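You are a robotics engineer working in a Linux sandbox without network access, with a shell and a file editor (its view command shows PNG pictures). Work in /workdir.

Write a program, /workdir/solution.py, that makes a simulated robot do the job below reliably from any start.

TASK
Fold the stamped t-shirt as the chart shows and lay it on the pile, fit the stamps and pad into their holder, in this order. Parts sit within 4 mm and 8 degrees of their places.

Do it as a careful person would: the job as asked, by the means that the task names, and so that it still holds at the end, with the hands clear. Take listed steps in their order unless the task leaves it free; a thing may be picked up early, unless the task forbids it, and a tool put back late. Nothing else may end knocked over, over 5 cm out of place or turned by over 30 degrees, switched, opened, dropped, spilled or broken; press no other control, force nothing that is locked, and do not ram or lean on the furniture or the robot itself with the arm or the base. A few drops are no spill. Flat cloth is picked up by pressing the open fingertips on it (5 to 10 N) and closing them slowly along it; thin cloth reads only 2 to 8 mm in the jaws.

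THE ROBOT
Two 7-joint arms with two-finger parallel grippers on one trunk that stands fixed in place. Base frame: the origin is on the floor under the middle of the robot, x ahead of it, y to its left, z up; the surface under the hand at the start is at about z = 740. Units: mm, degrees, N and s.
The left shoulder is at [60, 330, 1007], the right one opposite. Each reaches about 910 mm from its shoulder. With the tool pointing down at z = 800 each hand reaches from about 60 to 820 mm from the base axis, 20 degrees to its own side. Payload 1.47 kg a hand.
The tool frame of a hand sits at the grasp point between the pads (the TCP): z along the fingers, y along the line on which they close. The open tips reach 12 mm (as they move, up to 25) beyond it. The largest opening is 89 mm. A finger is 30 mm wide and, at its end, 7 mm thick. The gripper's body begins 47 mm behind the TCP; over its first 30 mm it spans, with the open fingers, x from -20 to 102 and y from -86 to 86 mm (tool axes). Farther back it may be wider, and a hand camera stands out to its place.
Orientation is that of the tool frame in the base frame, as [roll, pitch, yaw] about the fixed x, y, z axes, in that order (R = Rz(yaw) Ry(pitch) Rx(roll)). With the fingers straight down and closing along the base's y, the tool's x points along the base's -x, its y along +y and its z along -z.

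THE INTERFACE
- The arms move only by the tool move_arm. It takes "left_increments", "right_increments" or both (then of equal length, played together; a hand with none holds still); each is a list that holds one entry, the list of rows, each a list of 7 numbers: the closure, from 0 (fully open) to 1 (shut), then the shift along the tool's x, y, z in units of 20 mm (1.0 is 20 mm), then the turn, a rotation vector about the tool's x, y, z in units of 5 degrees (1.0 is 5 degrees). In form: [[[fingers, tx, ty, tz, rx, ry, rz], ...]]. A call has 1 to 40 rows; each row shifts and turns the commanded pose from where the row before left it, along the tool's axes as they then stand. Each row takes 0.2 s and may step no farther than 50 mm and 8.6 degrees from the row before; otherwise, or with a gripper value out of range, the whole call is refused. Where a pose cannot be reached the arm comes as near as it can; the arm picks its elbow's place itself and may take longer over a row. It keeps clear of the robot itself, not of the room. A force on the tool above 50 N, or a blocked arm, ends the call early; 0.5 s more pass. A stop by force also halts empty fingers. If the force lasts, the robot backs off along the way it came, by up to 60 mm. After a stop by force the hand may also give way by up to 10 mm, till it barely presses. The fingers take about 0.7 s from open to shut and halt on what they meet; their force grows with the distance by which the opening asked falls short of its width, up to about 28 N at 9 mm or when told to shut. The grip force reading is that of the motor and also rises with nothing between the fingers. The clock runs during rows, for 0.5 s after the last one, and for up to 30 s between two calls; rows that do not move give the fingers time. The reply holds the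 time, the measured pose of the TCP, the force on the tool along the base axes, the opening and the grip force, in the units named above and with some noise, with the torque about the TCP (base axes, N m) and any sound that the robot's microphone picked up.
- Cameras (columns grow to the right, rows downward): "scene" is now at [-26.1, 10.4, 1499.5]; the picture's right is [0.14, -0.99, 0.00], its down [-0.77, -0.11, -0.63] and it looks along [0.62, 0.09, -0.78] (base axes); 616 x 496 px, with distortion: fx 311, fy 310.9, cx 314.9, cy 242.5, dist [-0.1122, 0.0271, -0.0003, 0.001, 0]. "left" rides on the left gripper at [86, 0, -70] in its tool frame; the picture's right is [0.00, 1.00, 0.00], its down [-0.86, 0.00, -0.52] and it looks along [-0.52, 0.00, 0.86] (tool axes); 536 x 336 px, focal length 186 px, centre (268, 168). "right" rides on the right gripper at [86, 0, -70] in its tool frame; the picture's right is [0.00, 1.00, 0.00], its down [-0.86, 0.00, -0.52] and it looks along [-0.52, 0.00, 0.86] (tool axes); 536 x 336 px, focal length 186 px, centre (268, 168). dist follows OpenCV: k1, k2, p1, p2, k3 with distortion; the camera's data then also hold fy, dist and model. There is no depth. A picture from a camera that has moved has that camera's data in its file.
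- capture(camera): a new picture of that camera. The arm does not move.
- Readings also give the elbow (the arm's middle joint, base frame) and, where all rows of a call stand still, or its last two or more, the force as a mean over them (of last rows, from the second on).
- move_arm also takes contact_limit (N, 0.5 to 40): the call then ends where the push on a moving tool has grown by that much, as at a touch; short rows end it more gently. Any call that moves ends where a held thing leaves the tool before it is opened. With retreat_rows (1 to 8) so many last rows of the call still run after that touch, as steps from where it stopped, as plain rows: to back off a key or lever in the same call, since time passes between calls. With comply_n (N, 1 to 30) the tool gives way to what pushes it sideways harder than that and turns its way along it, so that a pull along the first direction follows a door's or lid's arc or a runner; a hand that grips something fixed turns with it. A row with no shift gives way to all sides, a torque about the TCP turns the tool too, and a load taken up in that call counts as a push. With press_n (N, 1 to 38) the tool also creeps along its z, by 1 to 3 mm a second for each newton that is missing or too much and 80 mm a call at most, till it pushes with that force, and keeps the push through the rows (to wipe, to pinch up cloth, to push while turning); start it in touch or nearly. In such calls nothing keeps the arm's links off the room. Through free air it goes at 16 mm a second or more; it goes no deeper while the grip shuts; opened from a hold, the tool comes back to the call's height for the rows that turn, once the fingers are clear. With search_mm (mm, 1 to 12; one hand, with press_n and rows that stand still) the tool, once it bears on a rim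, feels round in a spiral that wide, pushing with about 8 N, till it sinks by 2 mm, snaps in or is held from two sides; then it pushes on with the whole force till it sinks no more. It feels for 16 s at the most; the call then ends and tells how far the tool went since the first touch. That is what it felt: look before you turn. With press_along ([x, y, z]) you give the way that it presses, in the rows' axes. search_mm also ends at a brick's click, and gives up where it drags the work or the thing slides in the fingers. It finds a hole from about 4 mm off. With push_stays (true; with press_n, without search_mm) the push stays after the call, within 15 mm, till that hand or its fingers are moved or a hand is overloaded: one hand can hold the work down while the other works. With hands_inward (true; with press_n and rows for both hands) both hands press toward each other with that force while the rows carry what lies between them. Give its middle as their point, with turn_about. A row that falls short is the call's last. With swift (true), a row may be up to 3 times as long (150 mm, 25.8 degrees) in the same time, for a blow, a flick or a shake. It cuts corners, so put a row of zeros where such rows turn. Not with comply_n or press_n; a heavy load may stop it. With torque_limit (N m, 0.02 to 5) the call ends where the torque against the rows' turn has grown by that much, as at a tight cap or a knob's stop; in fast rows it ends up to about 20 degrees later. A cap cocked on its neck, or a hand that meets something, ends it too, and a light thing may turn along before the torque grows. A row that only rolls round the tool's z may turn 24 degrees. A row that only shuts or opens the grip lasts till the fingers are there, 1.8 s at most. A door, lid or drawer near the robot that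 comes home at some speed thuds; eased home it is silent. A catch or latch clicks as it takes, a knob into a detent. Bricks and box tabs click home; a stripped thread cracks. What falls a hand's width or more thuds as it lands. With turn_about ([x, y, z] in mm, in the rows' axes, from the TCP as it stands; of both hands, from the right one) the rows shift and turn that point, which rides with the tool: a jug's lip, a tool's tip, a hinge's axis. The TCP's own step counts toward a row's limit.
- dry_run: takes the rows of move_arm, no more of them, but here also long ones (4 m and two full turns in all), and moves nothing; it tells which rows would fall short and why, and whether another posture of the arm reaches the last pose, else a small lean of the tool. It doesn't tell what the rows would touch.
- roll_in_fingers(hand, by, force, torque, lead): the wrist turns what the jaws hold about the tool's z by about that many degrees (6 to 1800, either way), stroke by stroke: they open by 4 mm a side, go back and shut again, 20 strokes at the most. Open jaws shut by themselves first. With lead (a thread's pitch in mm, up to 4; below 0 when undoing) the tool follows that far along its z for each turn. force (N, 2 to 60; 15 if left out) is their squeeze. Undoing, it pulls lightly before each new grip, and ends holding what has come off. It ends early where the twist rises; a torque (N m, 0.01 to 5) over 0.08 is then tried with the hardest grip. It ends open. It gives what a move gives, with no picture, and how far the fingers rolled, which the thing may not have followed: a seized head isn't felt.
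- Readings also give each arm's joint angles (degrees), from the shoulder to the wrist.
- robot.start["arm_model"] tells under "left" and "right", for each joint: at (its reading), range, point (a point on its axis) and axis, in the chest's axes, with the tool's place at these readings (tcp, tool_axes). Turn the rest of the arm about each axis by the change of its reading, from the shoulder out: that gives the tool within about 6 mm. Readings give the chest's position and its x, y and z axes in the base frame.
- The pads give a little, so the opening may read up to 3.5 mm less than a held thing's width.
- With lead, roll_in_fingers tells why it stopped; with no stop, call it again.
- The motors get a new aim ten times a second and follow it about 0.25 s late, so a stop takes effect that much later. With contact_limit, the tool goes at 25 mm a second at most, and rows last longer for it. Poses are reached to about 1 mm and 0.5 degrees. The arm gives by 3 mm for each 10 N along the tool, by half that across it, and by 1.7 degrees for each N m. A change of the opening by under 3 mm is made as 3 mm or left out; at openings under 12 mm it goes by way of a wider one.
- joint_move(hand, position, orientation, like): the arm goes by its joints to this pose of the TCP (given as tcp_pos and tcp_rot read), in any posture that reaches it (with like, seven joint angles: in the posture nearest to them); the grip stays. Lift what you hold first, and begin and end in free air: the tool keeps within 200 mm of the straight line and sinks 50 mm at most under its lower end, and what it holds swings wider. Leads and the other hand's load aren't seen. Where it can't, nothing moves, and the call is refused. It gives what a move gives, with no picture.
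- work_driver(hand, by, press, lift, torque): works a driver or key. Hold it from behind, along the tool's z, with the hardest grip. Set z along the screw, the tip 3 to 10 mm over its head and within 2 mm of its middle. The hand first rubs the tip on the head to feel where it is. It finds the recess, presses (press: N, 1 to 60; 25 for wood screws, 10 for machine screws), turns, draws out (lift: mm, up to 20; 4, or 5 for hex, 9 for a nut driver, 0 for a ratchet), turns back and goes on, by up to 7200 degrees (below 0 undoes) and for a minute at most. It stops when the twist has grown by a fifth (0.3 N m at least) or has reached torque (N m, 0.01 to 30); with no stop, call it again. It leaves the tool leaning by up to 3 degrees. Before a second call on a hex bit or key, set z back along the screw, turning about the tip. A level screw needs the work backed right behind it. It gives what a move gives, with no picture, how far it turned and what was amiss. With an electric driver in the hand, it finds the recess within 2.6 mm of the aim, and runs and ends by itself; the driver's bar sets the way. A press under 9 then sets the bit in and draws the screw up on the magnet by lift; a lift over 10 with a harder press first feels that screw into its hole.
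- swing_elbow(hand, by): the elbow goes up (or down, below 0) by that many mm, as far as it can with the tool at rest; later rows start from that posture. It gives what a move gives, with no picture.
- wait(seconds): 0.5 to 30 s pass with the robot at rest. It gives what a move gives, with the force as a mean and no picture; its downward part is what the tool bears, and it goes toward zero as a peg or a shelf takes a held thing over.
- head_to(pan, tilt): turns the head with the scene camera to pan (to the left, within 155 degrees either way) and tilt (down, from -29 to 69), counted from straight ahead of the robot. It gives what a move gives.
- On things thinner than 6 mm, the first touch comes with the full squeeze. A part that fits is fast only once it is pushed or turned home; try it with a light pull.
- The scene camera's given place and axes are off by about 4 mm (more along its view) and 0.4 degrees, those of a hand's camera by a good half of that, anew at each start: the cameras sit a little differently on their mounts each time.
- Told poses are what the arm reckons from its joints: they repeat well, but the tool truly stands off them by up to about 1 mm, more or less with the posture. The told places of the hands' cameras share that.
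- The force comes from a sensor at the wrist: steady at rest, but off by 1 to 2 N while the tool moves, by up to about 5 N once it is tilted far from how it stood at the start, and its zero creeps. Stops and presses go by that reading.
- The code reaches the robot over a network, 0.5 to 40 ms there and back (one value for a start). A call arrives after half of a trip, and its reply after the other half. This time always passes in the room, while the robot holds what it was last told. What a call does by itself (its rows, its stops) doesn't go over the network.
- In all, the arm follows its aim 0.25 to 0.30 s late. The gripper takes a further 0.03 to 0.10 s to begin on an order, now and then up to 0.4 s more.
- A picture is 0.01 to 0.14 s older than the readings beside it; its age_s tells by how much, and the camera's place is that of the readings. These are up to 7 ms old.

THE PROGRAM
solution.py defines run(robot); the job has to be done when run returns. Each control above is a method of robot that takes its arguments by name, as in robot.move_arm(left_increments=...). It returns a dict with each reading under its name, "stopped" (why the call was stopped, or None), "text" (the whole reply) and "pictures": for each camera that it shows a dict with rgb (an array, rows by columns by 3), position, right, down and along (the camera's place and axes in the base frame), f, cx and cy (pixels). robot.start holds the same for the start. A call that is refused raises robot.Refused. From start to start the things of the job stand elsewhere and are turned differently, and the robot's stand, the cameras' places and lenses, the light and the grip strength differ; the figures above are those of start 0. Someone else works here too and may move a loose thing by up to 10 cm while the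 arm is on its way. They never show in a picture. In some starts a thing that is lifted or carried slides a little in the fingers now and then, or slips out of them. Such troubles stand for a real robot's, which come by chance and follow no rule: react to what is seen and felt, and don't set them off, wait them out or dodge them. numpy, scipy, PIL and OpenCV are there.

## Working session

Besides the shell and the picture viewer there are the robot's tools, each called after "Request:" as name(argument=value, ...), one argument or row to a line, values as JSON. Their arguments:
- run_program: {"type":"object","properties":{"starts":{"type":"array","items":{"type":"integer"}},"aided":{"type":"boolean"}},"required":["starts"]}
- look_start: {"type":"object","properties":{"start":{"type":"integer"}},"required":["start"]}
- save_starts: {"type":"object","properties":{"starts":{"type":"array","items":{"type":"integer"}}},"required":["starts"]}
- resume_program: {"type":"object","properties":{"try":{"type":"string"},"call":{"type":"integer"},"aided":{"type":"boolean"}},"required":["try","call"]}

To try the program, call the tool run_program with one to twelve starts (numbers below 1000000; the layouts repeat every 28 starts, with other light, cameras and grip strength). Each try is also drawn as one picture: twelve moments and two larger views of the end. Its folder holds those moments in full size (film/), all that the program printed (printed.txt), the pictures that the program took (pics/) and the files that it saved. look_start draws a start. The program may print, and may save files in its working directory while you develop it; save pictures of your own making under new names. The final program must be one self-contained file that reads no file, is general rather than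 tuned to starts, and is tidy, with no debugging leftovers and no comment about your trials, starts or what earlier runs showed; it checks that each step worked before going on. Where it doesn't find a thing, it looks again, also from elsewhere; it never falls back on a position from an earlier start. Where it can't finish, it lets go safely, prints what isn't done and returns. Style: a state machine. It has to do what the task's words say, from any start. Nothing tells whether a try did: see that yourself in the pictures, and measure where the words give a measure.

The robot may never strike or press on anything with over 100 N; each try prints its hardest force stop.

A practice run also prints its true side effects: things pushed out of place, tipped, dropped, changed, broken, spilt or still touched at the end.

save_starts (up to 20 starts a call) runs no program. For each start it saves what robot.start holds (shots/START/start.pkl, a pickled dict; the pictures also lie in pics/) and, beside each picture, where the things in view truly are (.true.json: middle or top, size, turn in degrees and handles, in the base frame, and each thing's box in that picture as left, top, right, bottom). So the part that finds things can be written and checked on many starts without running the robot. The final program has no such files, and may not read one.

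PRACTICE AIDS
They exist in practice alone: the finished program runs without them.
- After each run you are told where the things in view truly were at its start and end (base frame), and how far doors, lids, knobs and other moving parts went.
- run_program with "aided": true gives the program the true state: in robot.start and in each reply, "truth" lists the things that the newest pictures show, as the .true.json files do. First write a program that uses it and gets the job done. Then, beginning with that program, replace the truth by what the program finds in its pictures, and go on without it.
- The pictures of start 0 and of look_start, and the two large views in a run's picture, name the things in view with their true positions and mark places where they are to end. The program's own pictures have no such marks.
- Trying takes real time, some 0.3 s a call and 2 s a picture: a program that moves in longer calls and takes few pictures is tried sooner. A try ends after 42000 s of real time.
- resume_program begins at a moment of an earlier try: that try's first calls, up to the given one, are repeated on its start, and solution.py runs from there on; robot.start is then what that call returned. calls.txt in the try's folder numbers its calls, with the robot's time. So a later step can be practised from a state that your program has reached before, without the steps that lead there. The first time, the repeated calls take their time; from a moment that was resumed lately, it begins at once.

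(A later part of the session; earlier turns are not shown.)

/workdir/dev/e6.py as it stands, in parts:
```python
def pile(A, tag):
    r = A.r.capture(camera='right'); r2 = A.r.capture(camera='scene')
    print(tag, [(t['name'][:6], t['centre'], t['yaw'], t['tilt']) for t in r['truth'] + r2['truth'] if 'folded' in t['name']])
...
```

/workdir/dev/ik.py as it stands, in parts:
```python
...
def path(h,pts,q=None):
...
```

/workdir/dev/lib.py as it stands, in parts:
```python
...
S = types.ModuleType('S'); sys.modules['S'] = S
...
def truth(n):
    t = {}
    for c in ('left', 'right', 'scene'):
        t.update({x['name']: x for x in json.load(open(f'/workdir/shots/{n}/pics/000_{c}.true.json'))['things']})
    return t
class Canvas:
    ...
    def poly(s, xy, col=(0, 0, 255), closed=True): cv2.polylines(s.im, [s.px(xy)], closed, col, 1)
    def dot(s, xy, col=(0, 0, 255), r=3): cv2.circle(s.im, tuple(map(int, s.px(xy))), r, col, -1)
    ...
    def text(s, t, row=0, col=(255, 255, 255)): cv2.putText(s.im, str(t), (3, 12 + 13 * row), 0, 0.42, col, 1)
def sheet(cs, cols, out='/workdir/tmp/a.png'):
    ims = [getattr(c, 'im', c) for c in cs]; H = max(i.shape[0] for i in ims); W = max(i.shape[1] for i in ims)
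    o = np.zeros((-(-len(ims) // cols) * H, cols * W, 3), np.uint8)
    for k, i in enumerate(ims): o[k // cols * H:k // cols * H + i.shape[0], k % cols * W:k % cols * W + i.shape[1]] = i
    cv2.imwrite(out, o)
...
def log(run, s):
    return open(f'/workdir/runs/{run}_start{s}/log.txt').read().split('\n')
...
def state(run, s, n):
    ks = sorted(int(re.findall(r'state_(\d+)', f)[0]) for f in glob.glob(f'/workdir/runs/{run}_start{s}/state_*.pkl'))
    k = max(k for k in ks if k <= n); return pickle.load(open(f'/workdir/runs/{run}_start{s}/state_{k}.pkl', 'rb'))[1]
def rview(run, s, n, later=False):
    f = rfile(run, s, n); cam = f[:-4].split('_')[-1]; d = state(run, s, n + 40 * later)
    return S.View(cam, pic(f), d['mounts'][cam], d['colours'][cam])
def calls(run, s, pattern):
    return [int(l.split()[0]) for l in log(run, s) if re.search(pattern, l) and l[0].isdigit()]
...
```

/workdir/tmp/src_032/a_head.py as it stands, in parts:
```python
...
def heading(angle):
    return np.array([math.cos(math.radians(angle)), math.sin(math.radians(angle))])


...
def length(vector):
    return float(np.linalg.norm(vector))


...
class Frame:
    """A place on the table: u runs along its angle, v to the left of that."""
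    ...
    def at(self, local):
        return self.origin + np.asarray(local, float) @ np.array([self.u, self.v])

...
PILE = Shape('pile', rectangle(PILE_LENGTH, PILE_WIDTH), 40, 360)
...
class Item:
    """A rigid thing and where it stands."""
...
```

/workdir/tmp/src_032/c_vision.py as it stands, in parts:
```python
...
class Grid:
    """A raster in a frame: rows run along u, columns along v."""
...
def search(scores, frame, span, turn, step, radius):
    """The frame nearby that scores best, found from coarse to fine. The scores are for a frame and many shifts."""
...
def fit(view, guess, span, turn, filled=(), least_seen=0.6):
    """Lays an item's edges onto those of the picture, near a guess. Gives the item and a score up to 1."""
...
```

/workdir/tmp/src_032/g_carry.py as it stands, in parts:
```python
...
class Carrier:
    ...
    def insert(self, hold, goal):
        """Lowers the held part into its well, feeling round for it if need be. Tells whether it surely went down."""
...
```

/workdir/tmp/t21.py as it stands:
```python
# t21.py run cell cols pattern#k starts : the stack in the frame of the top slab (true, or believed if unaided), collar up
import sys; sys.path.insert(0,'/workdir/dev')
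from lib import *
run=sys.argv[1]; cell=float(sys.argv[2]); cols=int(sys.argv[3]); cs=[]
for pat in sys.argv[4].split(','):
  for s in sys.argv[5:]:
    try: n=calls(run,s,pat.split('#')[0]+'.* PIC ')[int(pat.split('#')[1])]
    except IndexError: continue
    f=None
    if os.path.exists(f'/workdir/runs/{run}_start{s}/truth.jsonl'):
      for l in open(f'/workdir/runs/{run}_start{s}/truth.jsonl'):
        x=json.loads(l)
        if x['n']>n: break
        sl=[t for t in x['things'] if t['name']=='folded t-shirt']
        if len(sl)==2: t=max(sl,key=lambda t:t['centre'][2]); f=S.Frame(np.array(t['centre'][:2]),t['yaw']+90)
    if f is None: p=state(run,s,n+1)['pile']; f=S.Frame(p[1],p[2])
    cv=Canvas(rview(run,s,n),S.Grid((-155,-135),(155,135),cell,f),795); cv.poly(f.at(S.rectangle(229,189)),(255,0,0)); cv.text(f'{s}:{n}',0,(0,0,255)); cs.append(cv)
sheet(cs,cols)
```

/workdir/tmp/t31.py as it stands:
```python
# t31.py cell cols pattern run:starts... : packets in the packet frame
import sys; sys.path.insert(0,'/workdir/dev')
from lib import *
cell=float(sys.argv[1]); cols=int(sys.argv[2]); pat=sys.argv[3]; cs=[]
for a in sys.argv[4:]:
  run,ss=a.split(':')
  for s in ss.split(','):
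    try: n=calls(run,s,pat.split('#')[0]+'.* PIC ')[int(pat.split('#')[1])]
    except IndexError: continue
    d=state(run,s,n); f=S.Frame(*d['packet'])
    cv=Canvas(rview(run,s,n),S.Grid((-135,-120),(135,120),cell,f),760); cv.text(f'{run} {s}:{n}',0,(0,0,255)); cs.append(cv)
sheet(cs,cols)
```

View /workdir/tmp/a.png

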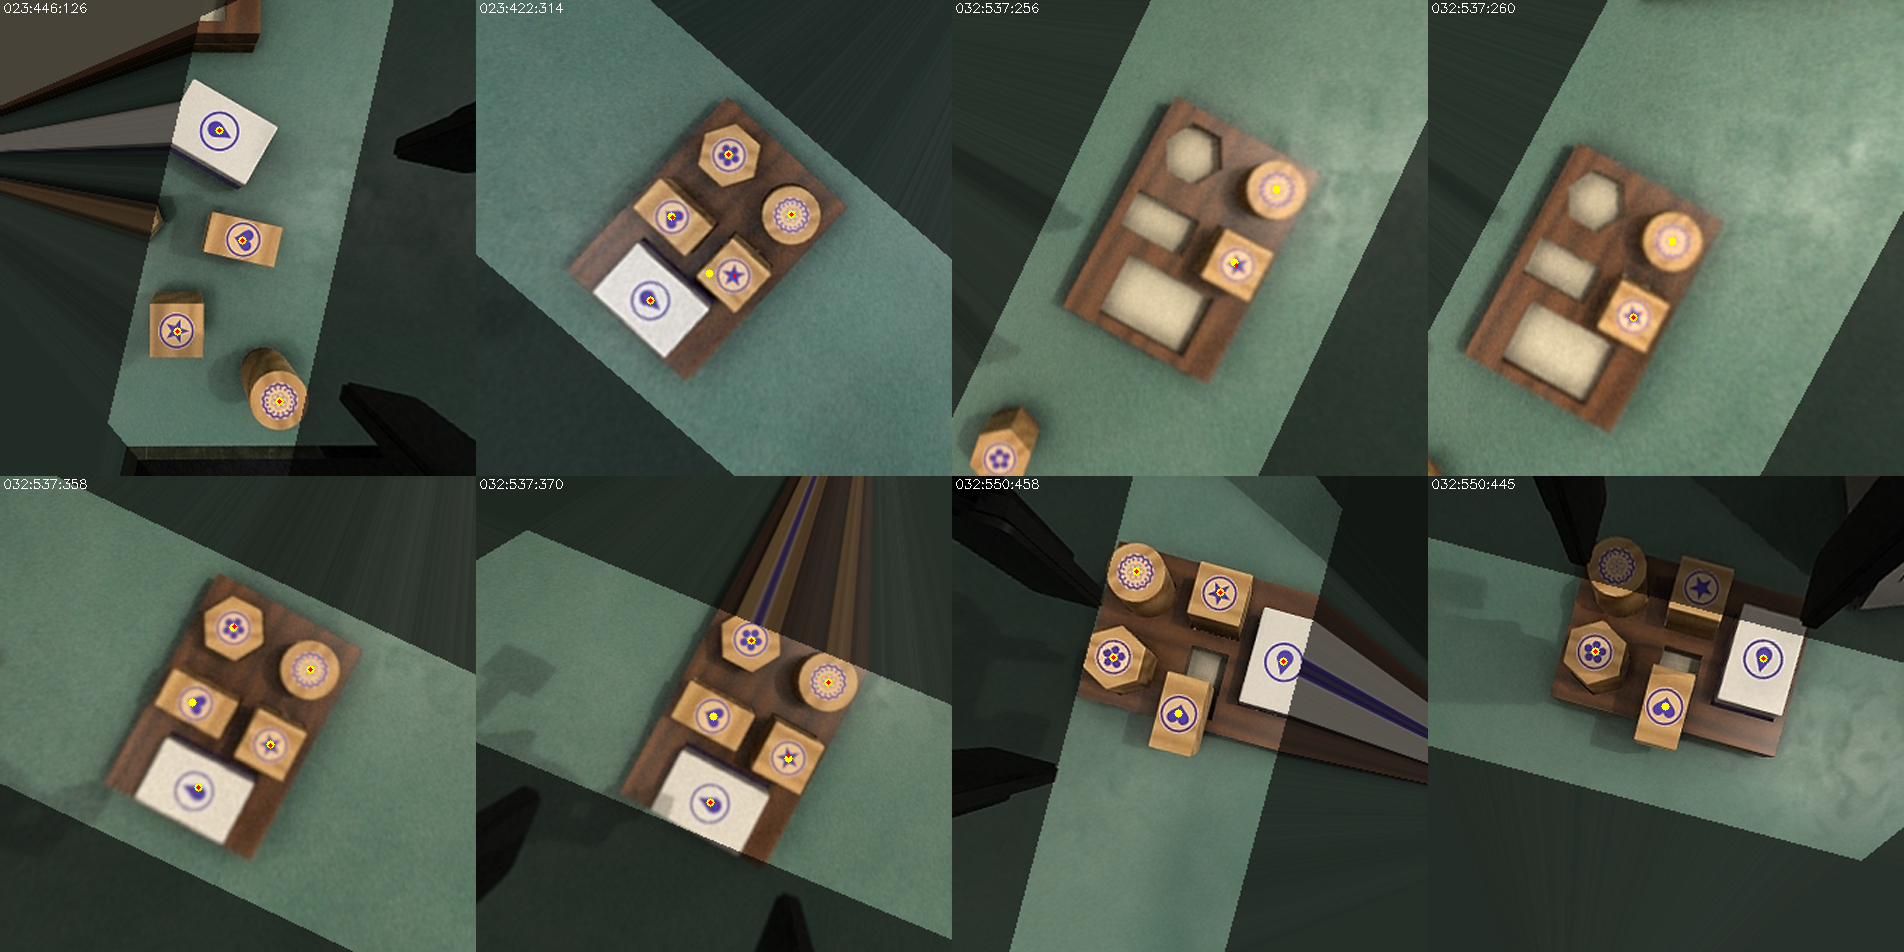

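```bash
cd /workdir && sed -i 's/faint = (inky > lo) \& (inky - ndimage.grey_opening(inky, 13) > hat)/faint = (top.light > 0.8) \& (inky > lo) \& (inky - ndimage.grey_opening(inky, 13) > hat)/; s/M = {.*/M = {"new": new}/; s/\[::2\]:/:/' tmp/t46.py && python3 tmp/t46.py | cut -c1-400; cat > tmp/t48.py <<'E'
import sys; sys.path.insert(0,'/workdir/dev')
from lib import *
from multiprocessing import Pool
SH={s.name:s for s in S.PARTS}
def one(a):
    run,s=a; out=[]
    for n in calls(run,s,r'insert<.* PIC'):
        v=rview(run,s,n); d=state(run,s,n); h=d['holder']; H=S.Item(S.HOLDER,S.Frame(h[1],h[2])); F={SH[x] for x in d['fitted']}
        a,sa=S.fit(v,H,4,2,F,0.2); b,sb=S.fit(v,H,42,8,F,0.2)
        out.append((run,s,n,round(sa,2),round(sb,2),round(S.length(a.top-b.top),1)))
    return out
if __name__=='__main__':
    jobs=[(r,int(f.split('start')[-1])) for r in ('031','032') for f in glob.glob(f'/workdir/runs/{r}_start*')]
    with Pool(2) as p: R=sum(p.map(one,jobs),[])
    print(len(R), np.percentile([r[3] for r in R],[0,5,25,50,100]))
    for r in R:
        if r[3]<0.34 or r[5]>1.5: print(r)
E
time python3 tmp/t48.py | head -40
```

```text
new 1923 miss 5 >4 98 median 1.24 false 409
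    [('023', 446, 55, 'square stamp'), ('023', 446, 67, 'round stamp'), ('023', 446, 126, 'round stamp'), ('023', 446, 192, 'round stamp'), ('024', 452, 49, 'ink pad')]
100 [0.22 0.33 0.37 0.4  0.46]
('031', 508, 309, np.float64(0.32), np.float64(0.32), 0.2)
('031', 527, 220, np.float64(0.31), np.float64(0.32), 0.2)
('031', 516, 246, np.float64(0.33), np.float64(0.34), 0.1)
('032', 542, 231, np.float64(0.33), np.float64(0.33), 0.1)
('032', 542, 274, np.float64(0.32), np.float64(0.32), 0.3)
('032', 550, 399, np.float64(0.22), np.float64(0.43), 29.5)
('032', 537, 305, np.float64(0.36), np.float64(0.37), 2.1)
real	0m24.862s
user	0m42.904s
sys	0m1.831s
```

```bash
cd /workdir && head -c 1500 runs/024_start460/truth.jsonl | tr ',' '\n' | grep -c name; python3 - <<'E'
import json
r=json.loads(open('/workdir/runs/024_start460/truth.jsonl').readline())
for t in r['things']: print({k:(v if k in('name','centre','yaw','size') else '') for k,v in t.items()})
E
awk '/== FETCH_PILE/,/== STACK/' runs/032_start549/log.txt | cut -c1-190 | head -30
```

```text
9
{'name': 'stamped t-shirt', 'centre': [551.0, -147.0, 766.0], 'corners': '', 'top_z': '', 'own_corners': '', 'lies_open': '', 'neck': ''}
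{'name': 'stamp holder', 'centre': [623.0, 177.0, 748.0], 'size': [180.0, 124.0, 17.0], 'yaw': -177.0, 'tilt': '', 'foot_top_z': ''}
{'name': 'round fabric stamp', 'centre': [325.0, 65.0, 754.0], 'size': [40.0, 40.0, 28.0], 'yaw': 159.0, 'tilt': '', 'foot_top_z': ''}
{'name': 'square fabric stamp', 'centre': [528.0, 337.0, 754.0], 'size': [37.0, 37.0, 28.0], 'yaw': -179.0, 'tilt': '', 'foot_top_z': ''}
{'name': 'hexagon fabric stamp', 'centre': [442.0, 43.0, 754.0], 'size': [39.0, 45.0, 28.0], 'yaw': -2.0, 'tilt': '', 'foot_top_z': ''}
{'name': 'oblong fabric stamp', 'centre': [351.0, 296.0, 754.0], 'size': [28.0, 50.0, 28.0], 'yaw': -89.0, 'tilt': '', 'foot_top_z': ''}
{'name': 'fabric ink pad', 'centre': [415.0, 206.0, 751.0], 'size': [48.0, 70.0, 22.0], 'yaw': 0.0, 'tilt': '', 'foot_top_z': ''}
{'name': 'folding chart', 'centre': [760.0, -145.0, 873.0], 'size': [420.0, 193.0, 265.0], 'yaw': -77.0, 'tilt': '', 'foot_top_z': ''}
== FETCH_PILE call 144 t 296
145 travel<rest<close_view<sight_pile 16 t300 R3637 l[172, 731, 904] j[-9, -1, 113] o29.9 F[0, 0, 0] 
146 travel<close_view<sight_pile<fetch_pile 10 t304 R3646 r[646, -656, 1031] j[16, -11, 94] o88.9 F[-1, 0, 0] 
147 close_view<sight_pile<fetch_pile PIC right
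  .. sight_pile pile(700.8,-680.5,8.6)
148 travel<draw<fetch_pile 8 t306 R3653 r[699, -680, 806] j[26, -26, 10] o88.9 F[-1, 0, 0] 
149 touch_down<draw<fetch_pile 7 t308 R3658 r[699, -679, 795] j[25, -26, 10] o88.9 F[-1, 0, 1] STOP stopped in row 5 (right hand): the force on the tool changed by as much as was asked; the 
150 draw<fetch_pile 40 t316 R3714 r[483, -386, 788] j[61, -33, -90] o89.6 F[0, -2, 8] 
151 draw<fetch_pile 11 t319 R3732 r[474, -277, 788] j[68, -41, -112] o89.6 F[-2, -3, 9] 
152 lift_off<draw<fetch_pile 4 t321 R3741 r[474, -275, 845] j[87, -31, -118] o88.9 F[-1, 0, 1] 
153 travel<rest 10 t324 R3751 r[167, -729, 903] j[103, -36, -92] o88.9 F[0, 0, 1] 
154 rest joint_move t327 R3760 r[168, -729, 904] j[-2, 0, -120] o88.9 F[-1, 0, 0] 
== FETCH_PILE call 154 t 327
155 travel<close_view<sight_pile<fetch_pile 11 t331 R3769 r[472, -274, 1038] j[35, 9, -98] o88.9 F[-1, 0, 1] 
156 close_view<sight_pile<fetch_pile PIC right
  .. sight_pile pile(465.2,-269.3,-174.4)
== STACK call 156 t 331
```

```bash
cd /workdir && cat > tmp/t49.py <<'E'
# t49.py run.. : the pile as seen after the last draw
import sys; sys.path.insert(0,'/workdir/dev')
from lib import *
cs=[]
for run in sys.argv[1:]:
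  for f in sorted(glob.glob(f'/workdir/runs/{run}_start*')):
    s=int(f.split('start')[-1]); C=calls(run,s,r'sight_pile<fetch_pile PIC')
    if len(C)<2: continue
    L=log(run,s); P=[re.findall(r'pile\(([-\d.]+),([-\d.]+),([-\d.]+)\)',L[k+1])[0] for k,l in enumerate(L) if 'sight_pile<fetch_pile PIC' in l and 'pile(' in L[k+1]]
    p=np.array(P[-1],float); F=S.Frame(p[:2],p[2]); v=rview(run,s,C[-1]); c=Canvas(v,S.Grid((-165,-150),(165,150),1.25,F),780,1)
    c.poly(F.at(S.PILE.outline)); c.dot(v.position[:2]); c.text(f'{s} {[round(float(x)) for x in P[0]]}'); cs.append(c)
sheet(cs,7)
E
python3 tmp/t49.py 031 032
```

```text
(no output)
```

View /workdir/tmp/a.png

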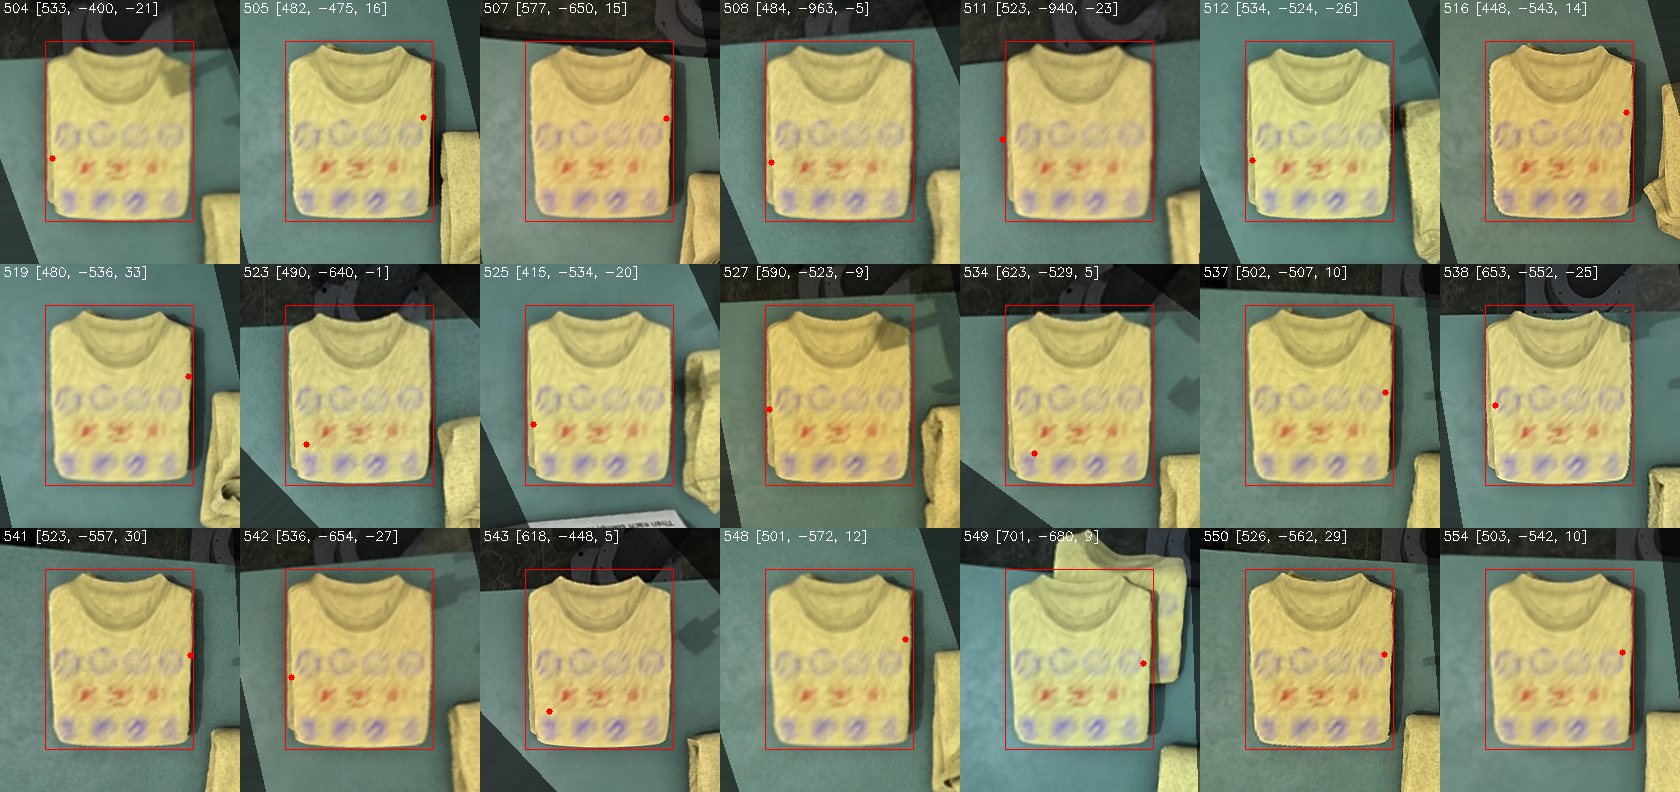

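```bash
cd /workdir && cat tmp/t41.py; python3 tmp/t41.py 022 023 024 031 032 | cut -c1-170 | head -70
```

```text
# first open_out of each try: tip, pinch, second pinch, how many open_outs / flattens
import sys; sys.path.insert(0,'/workdir/dev')
from lib import *
for run in sys.argv[1:]:
  for d in sorted(glob.glob(f'/workdir/runs/{run}_start*')):
    s=d.split('_start')[1]; L=log(run,s)
    a=[l for l in L if re.match(r'\d+ pinch<pinch_sleeve\S* 13 ',l)]; b=[l for l in L if re.match(r'\d+ pinch<open_out\S* 13 ',l)]
    if not a: continue
    g=lambda l:(json.loads(re.search(r' [lr](\[.*?\])',l)[1]),json.loads(re.search(r' j(\[.*?\])',l)[1]),float(re.search(r' o([-\d.]+)',l)[1]))
    p,j,o=g(a[0]); n=int(a[0].split()[0]); st=state(run,s,n); lane=st['lane']; front=st['table'][0]
    i=L.index(a[0]); tips=eval([l for l in L[:i] if '.. tips' in l][-1][10:]); tip=min(tips,key=lambda t:np.hypot(t[0][0]-p[0],t[0][1]-p[1]))
    yaw=S.azimuth('right',np.array(p,float))+180-j[2]
    out=f"{run} {s} L{int(s)%28:2d} tip {tip[1]:4d} {tip[2]:.2f} yaw {S.wrap(yaw):4.0f} rel {S.wrap(yaw-tip[1]):4.0f} o {o:4.1f} j{j}"
    if b: q,_,o2=g(b[0]); out+=f" 2nd ({q[0]-front-170:.0f},{q[1]-lane:.0f}) o {o2}"
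    print(out,'opens',sum(l.startswith('== OPEN_OUT') for l in L),'flat',len([l for l in L if re.match(r'\d+ flatten<flatten wait',l)]))
024 452 L 4 tip  -25 0.29 yaw    6 rel   31 o  6.8 j[-11, 12, 147] 2nd (61,85) o 8.0 opens 2 flat 1
024 456 L 8 tip  -71 0.31 yaw  -61 rel   10 o  7.7 j[49, -21, -110] 2nd (19,113) o 3.6 opens 1 flat 1
024 457 L 9 tip  -34 0.30 yaw  -28 rel    6 o  7.2 j[39, -36, -146] 2nd (62,82) o 4.0 opens 1 flat 1
024 460 L12 tip  -37 0.29 yaw  -32 rel    5 o  8.5 j[36, -32, -137] 2nd (21,100) o 7.2 opens 1 flat 1
024 463 L15 tip  -51 0.31 yaw  -37 rel   14 o  7.5 j[24, -15, -140] 2nd (8,107) o 4.5 opens 1 flat 1
024 467 L19 tip  -46 0.29 yaw  -44 rel    2 o  7.3 j[41, -35, -145] 2nd (73,81) o 3.6 opens 1 flat 1
024 468 L20 tip  -47 0.28 yaw  -38 rel    9 o  7.2 j[27, -23, -134] 2nd (6,108) o 4.5 opens 1 flat 1
024 470 L22 tip  -35 0.29 yaw  -28 rel    7 o  7.6 j[32, -28, -147] 2nd (46,93) o 3.6 opens 1 flat 1
024 471 L23 tip  -52 0.31 yaw  -47 rel    5 o  8.4 j[35, -31, -122] 2nd (-15,109) o 7.2 opens 1 flat 1
024 474 L26 tip  -57 0.29 yaw  -47 rel   10 o  8.1 j[28, -22, -129] 2nd (12,102) o 4.7 opens 1 flat 1
024 475 L27 tip  -56 0.30 yaw  -51 rel    5 o  6.4 j[53, -52, -149] 2nd (65,95) o 5.1 opens 1 flat 1
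024 488 L12 tip  -38 0.28 yaw  -33 rel    5 o  7.6 j[34, -31, -136] 2nd (12,102) o 5.2 opens 1 flat 1
031 504 L 0 tip  -62 0.31 yaw  -57 rel    5 o  7.7 j[41, -40, -111] 2nd (-7,102) o 4.4 opens 1 flat 1
031 505 L 1 tip  -15 0.30 yaw  -34 rel  -19 o  6.9 j[47, -45, -136] 2nd (-3,84) o 5.7 opens 1 flat 1
031 507 L 3 tip  -36 0.31 yaw  -30 rel    6 o  6.8 j[42, -40, -144] 2nd (28,83) o 7.1 opens 1 flat 1
031 508 L 4 tip  -32 0.30 yaw   -8 rel   24 o  8.9 j[4, -3, 160] 2nd (37,92) o 4.1 opens 2 flat 1
031 511 L 7 tip  -21 0.31 yaw   17 rel   38 o  6.8 j[-8, 24, 134] 2nd (-33,12) o 8.1 opens 1 flat 1
031 512 L 8 tip  -66 0.30 yaw  -55 rel   11 o  7.5 j[46, -19, -115] 2nd (24,112) o 4.3 opens 1 flat 1
031 516 L12 tip  -38 0.28 yaw  -31 rel    7 o  7.0 j[34, -31, -138] 2nd (23,91) o 4.8 opens 1 flat 1
031 519 L15 tip  -51 0.31 yaw  -38 rel   13 o  7.7 j[24, -16, -139] 2nd (2,95) o 3.8 opens 1 flat 1
031 523 L19 tip  -59 0.29 yaw  -56 rel    3 o  7.2 j[38, -33, -133] 2nd (2,100) o 4.0 opens 1 flat 1
031 525 L21 tip  -71 0.30 yaw  -66 rel    5 o  8.1 j[36, -28, -96] 2nd (-2,102) o 3.9 opens 1 flat 1
031 527 L23 tip  -37 0.29 yaw  -42 rel   -5 o  8.2 j[52, -47, -127] 2nd (24,105) o 3.9 opens 1 flat 1
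032 534 L 2 tip  -34 0.29 yaw  -34 rel    0 o  7.2 j[46, -42, -140] 2nd (4,75) o 4.3 opens 1 flat 1
032 537 L 5 tip  -20 0.29 yaw  179 rel -161 o  7.0 j[10, -9, 10] 2nd (-53,2) o 4.3 opens 1 flat 1
032 538 L 6 tip  -31 0.27 yaw  -25 rel    6 o  7.2 j[36, -34, -144] 2nd (55,100) o 4.4 opens 1 flat 1
032 541 L 9 tip  -34 0.31 yaw  -28 rel    6 o  7.6 j[37, -35, -146] 2nd (6,106) o 4.1 opens 1 flat 1
032 542 L10 tip  -45 0.28 yaw  -41 rel    4 o  7.6 j[37, -32, -138] 2nd (72,86) o 4.3 opens 1 flat 1
032 543 L11 tip  -62 0.31 yaw  -59 rel    3 o  7.2 j[40, -39, -111] 2nd (21,100) o 8.1 opens 1 flat 1
032 545 L13 tip  -36 0.30 yaw  169 rel -155 o  7.6 j[2, -2, 7] opens 3 flat 0
032 546 L14 tip  -21 0.29 yaw   16 rel   37 o  7.1 j[-22, 20, 150] 2nd (2,52) o 4.4 opens 3 flat 0
032 548 L16 tip  -59 0.32 yaw  -51 rel    8 o  8.1 j[34, -24, -122] 2nd (6,111) o 4.8 opens 1 flat 1
032 549 L17 tip  -45 0.27 yaw  -43 rel    2 o  7.6 j[41, -36, -138] 2nd (36,97) o 2.9 opens 1 flat 1
032 550 L18 tip  -53 0.28 yaw  -59 rel   -6 o  8.4 j[62, -60, -111] 2nd (5,111) o 3.6 opens 2 flat 1
032 554 L22 tip  -40 0.27 yaw  -43 rel   -3 o  6.5 j[51, -47, -132] 2nd (52,101) o 3.1 opens 1 flat 1
```

```bash
cd /workdir && cat > tmp/t50.py <<'E'
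import sys; sys.path.insert(0,'/workdir/dev')
from lib import *
cs=[]
for run in ('024','031','032'):
  for d in sorted(glob.glob(f'/workdir/runs/{run}_start*')):
    s=int(d.split('_start')[1]); L=log(run,s); K=[k for k,l in enumerate(L) if re.search(r'trail<open_out\S* PIC',l)]
    if not K: continue
    k=K[0]; n=int(L[k].split()[0]); tips=eval(L[k+1][10:]); st=state(run,s,n); o=np.array([st['table'][0]+170,st['lane']])
    a,b=(max(tips,key=lambda t:np.dot(t[0],S.heading(h))) for h in (85,55))
    c=Canvas(rview(run,s,n),S.Grid(o-[200,260],o+[220,220],2.2),748,1)
    for t in tips: c.dot(t[0],(255,255,255),2)
    c.dot(a[0],(0,0,255),4); c.dot(b[0],(255,0,0),2); c.text(f'{s} L{s%28}'); cs.append(c)
sheet(cs,8)
E
python3 tmp/t50.py
```

```text
(no output)
```

View /workdir/tmp/a.png

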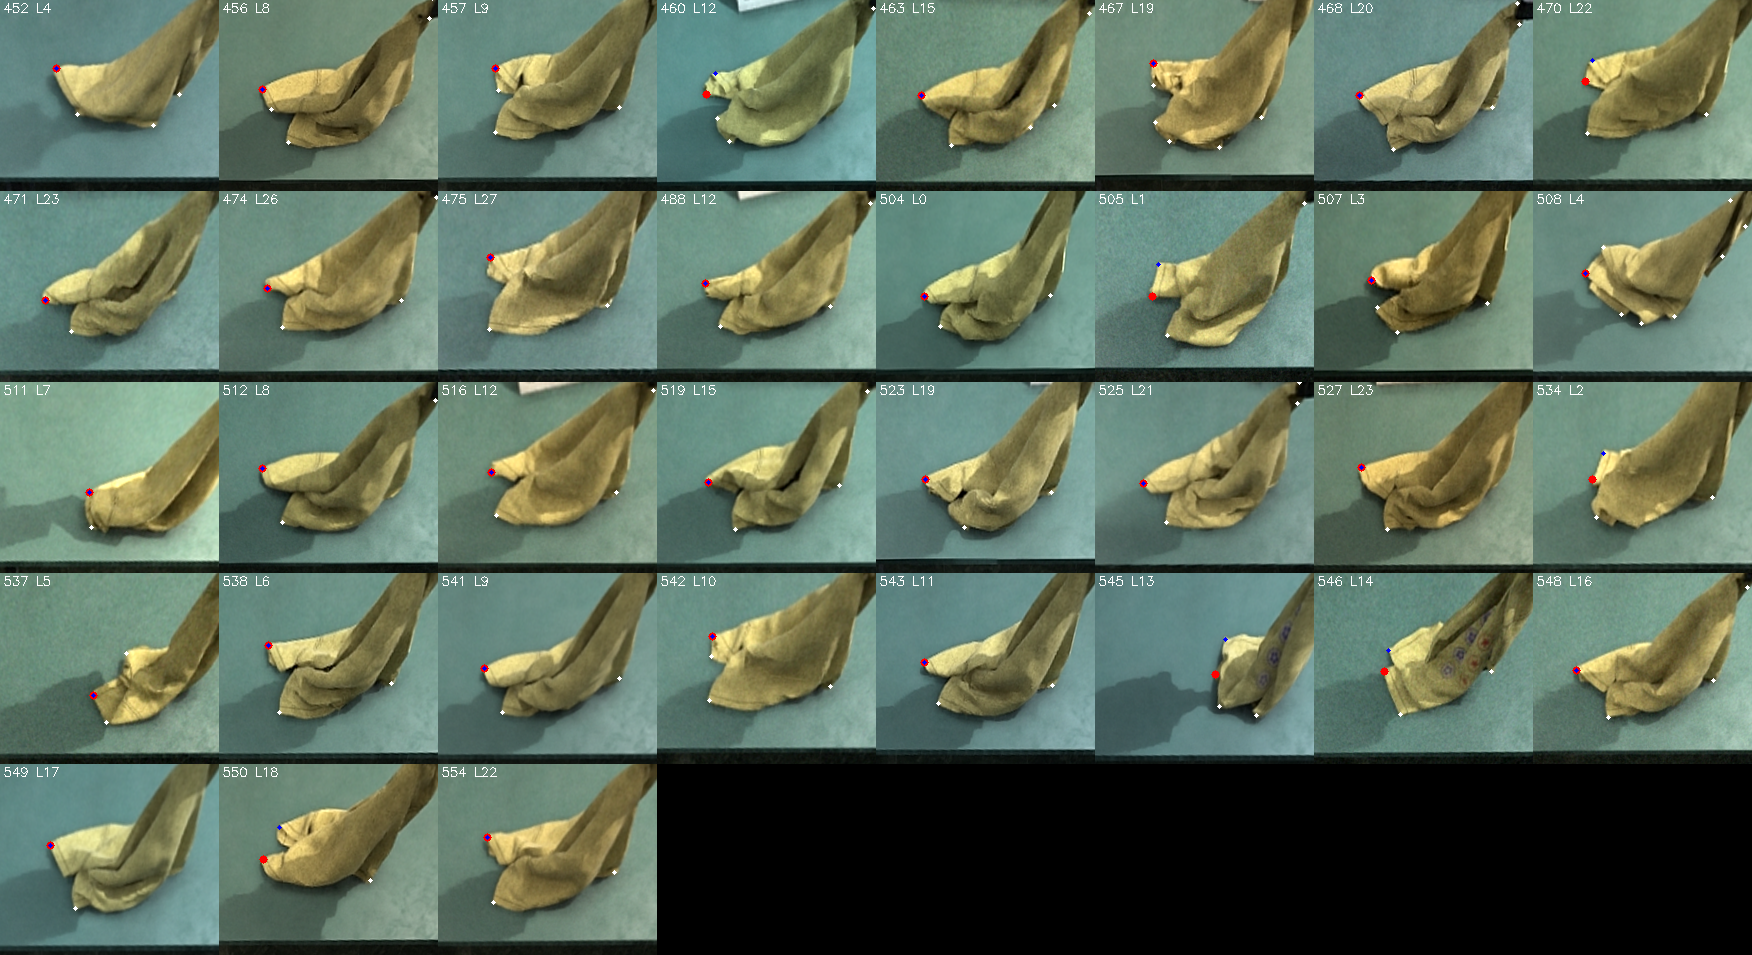

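```bash
cd /workdir && python3 tmp/t39.py 032 | cut -c1-150; python3 tmp/t21.py 032 0.85 5 'inspect#-1' 534 537 538 541 542 543 548 549 550 554
```

```text
032 534  seen [-1 11  7  7]
032 537  seen [-2  7  3  4]
032 538  seen [ 3  2 -2  6]
032 541  seen [ 5  5  2 -2]
032 542  seen [6 1 2 0]
032 543  seen [ 3 -9 -4  9]
032 548  seen [-1 -2  5  3]
032 549  seen [35 -4 -3 22]
032 550  seen [ 2  4 10 -2]
032 554  seen [7 0 1 0]
```

View /workdir/tmp/a.png

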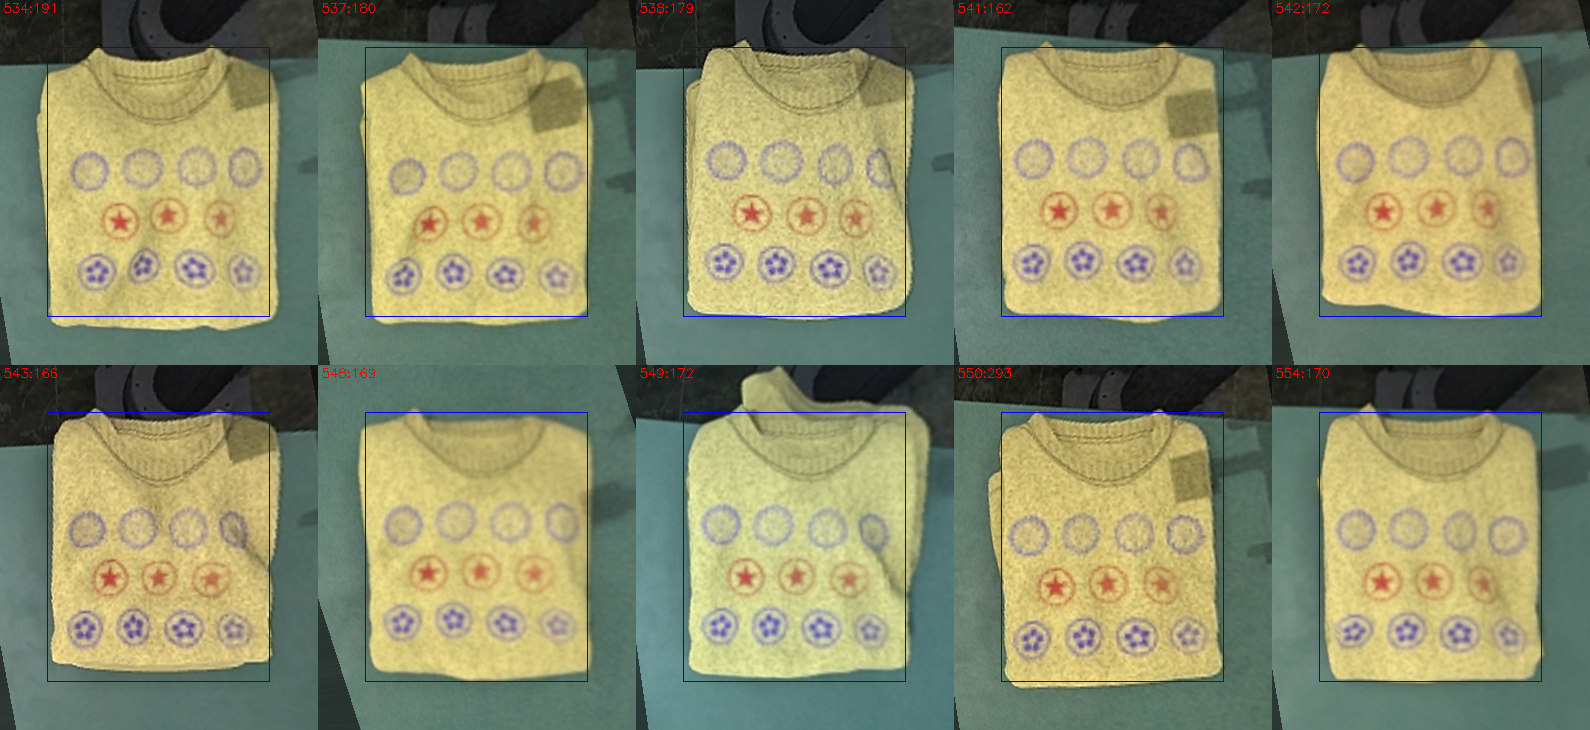

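```bash
cd /workdir && for s in 534 537 538 541 542 543 548 549 550 554; do echo -n "$s "; grep "pinch<stack<stack\S* 13 " runs/032_start$s/log.txt | grep -o " o[0-9.]*" | tr '\n' ' '; grep "\.\. packet" runs/032_start$s/log.txt | cut -c1-80; done; python3 tmp/t31.py 1.0 5 'look_closely<stack#0' 032:534,537,538,541,542,543,548,549,550,554
```

```text
534  o7.9  o7.7   .. packet ('(657.1,-66.9,-0.6)', [210, 196])
537  o7.4  o9.0   .. packet ('(616.3,-60.4,-1.1)', [200, 188])
538  o7.6  o8.0   .. packet ('(670.8,-58.4,-2.0)', [209, 186])
541  o7.6  o7.6   .. packet ('(622.7,-55.5,-1.4)', [203, 182])
542  o8.8  o8.4   .. packet ('(610.6,-63.5,-1.5)', [210, 182])
543  o8.1  o9.3   .. packet ('(665.6,-58.2,-1.0)', [209, 186])
548  o8.1  o7.6   .. packet ('(534.4,2.3,0.4)', [206, 186])
549  o7.6  o7.2   .. packet ('(674.8,-61.2,-1.0)', [202, 188])
550  o8.4  o7.6   .. packet ('(606.8,-56.6,-1.8)', [202, 178])
554  o9.1  o7.5   .. packet ('(611.8,-54.5,-1.4)', [203, 178])
```

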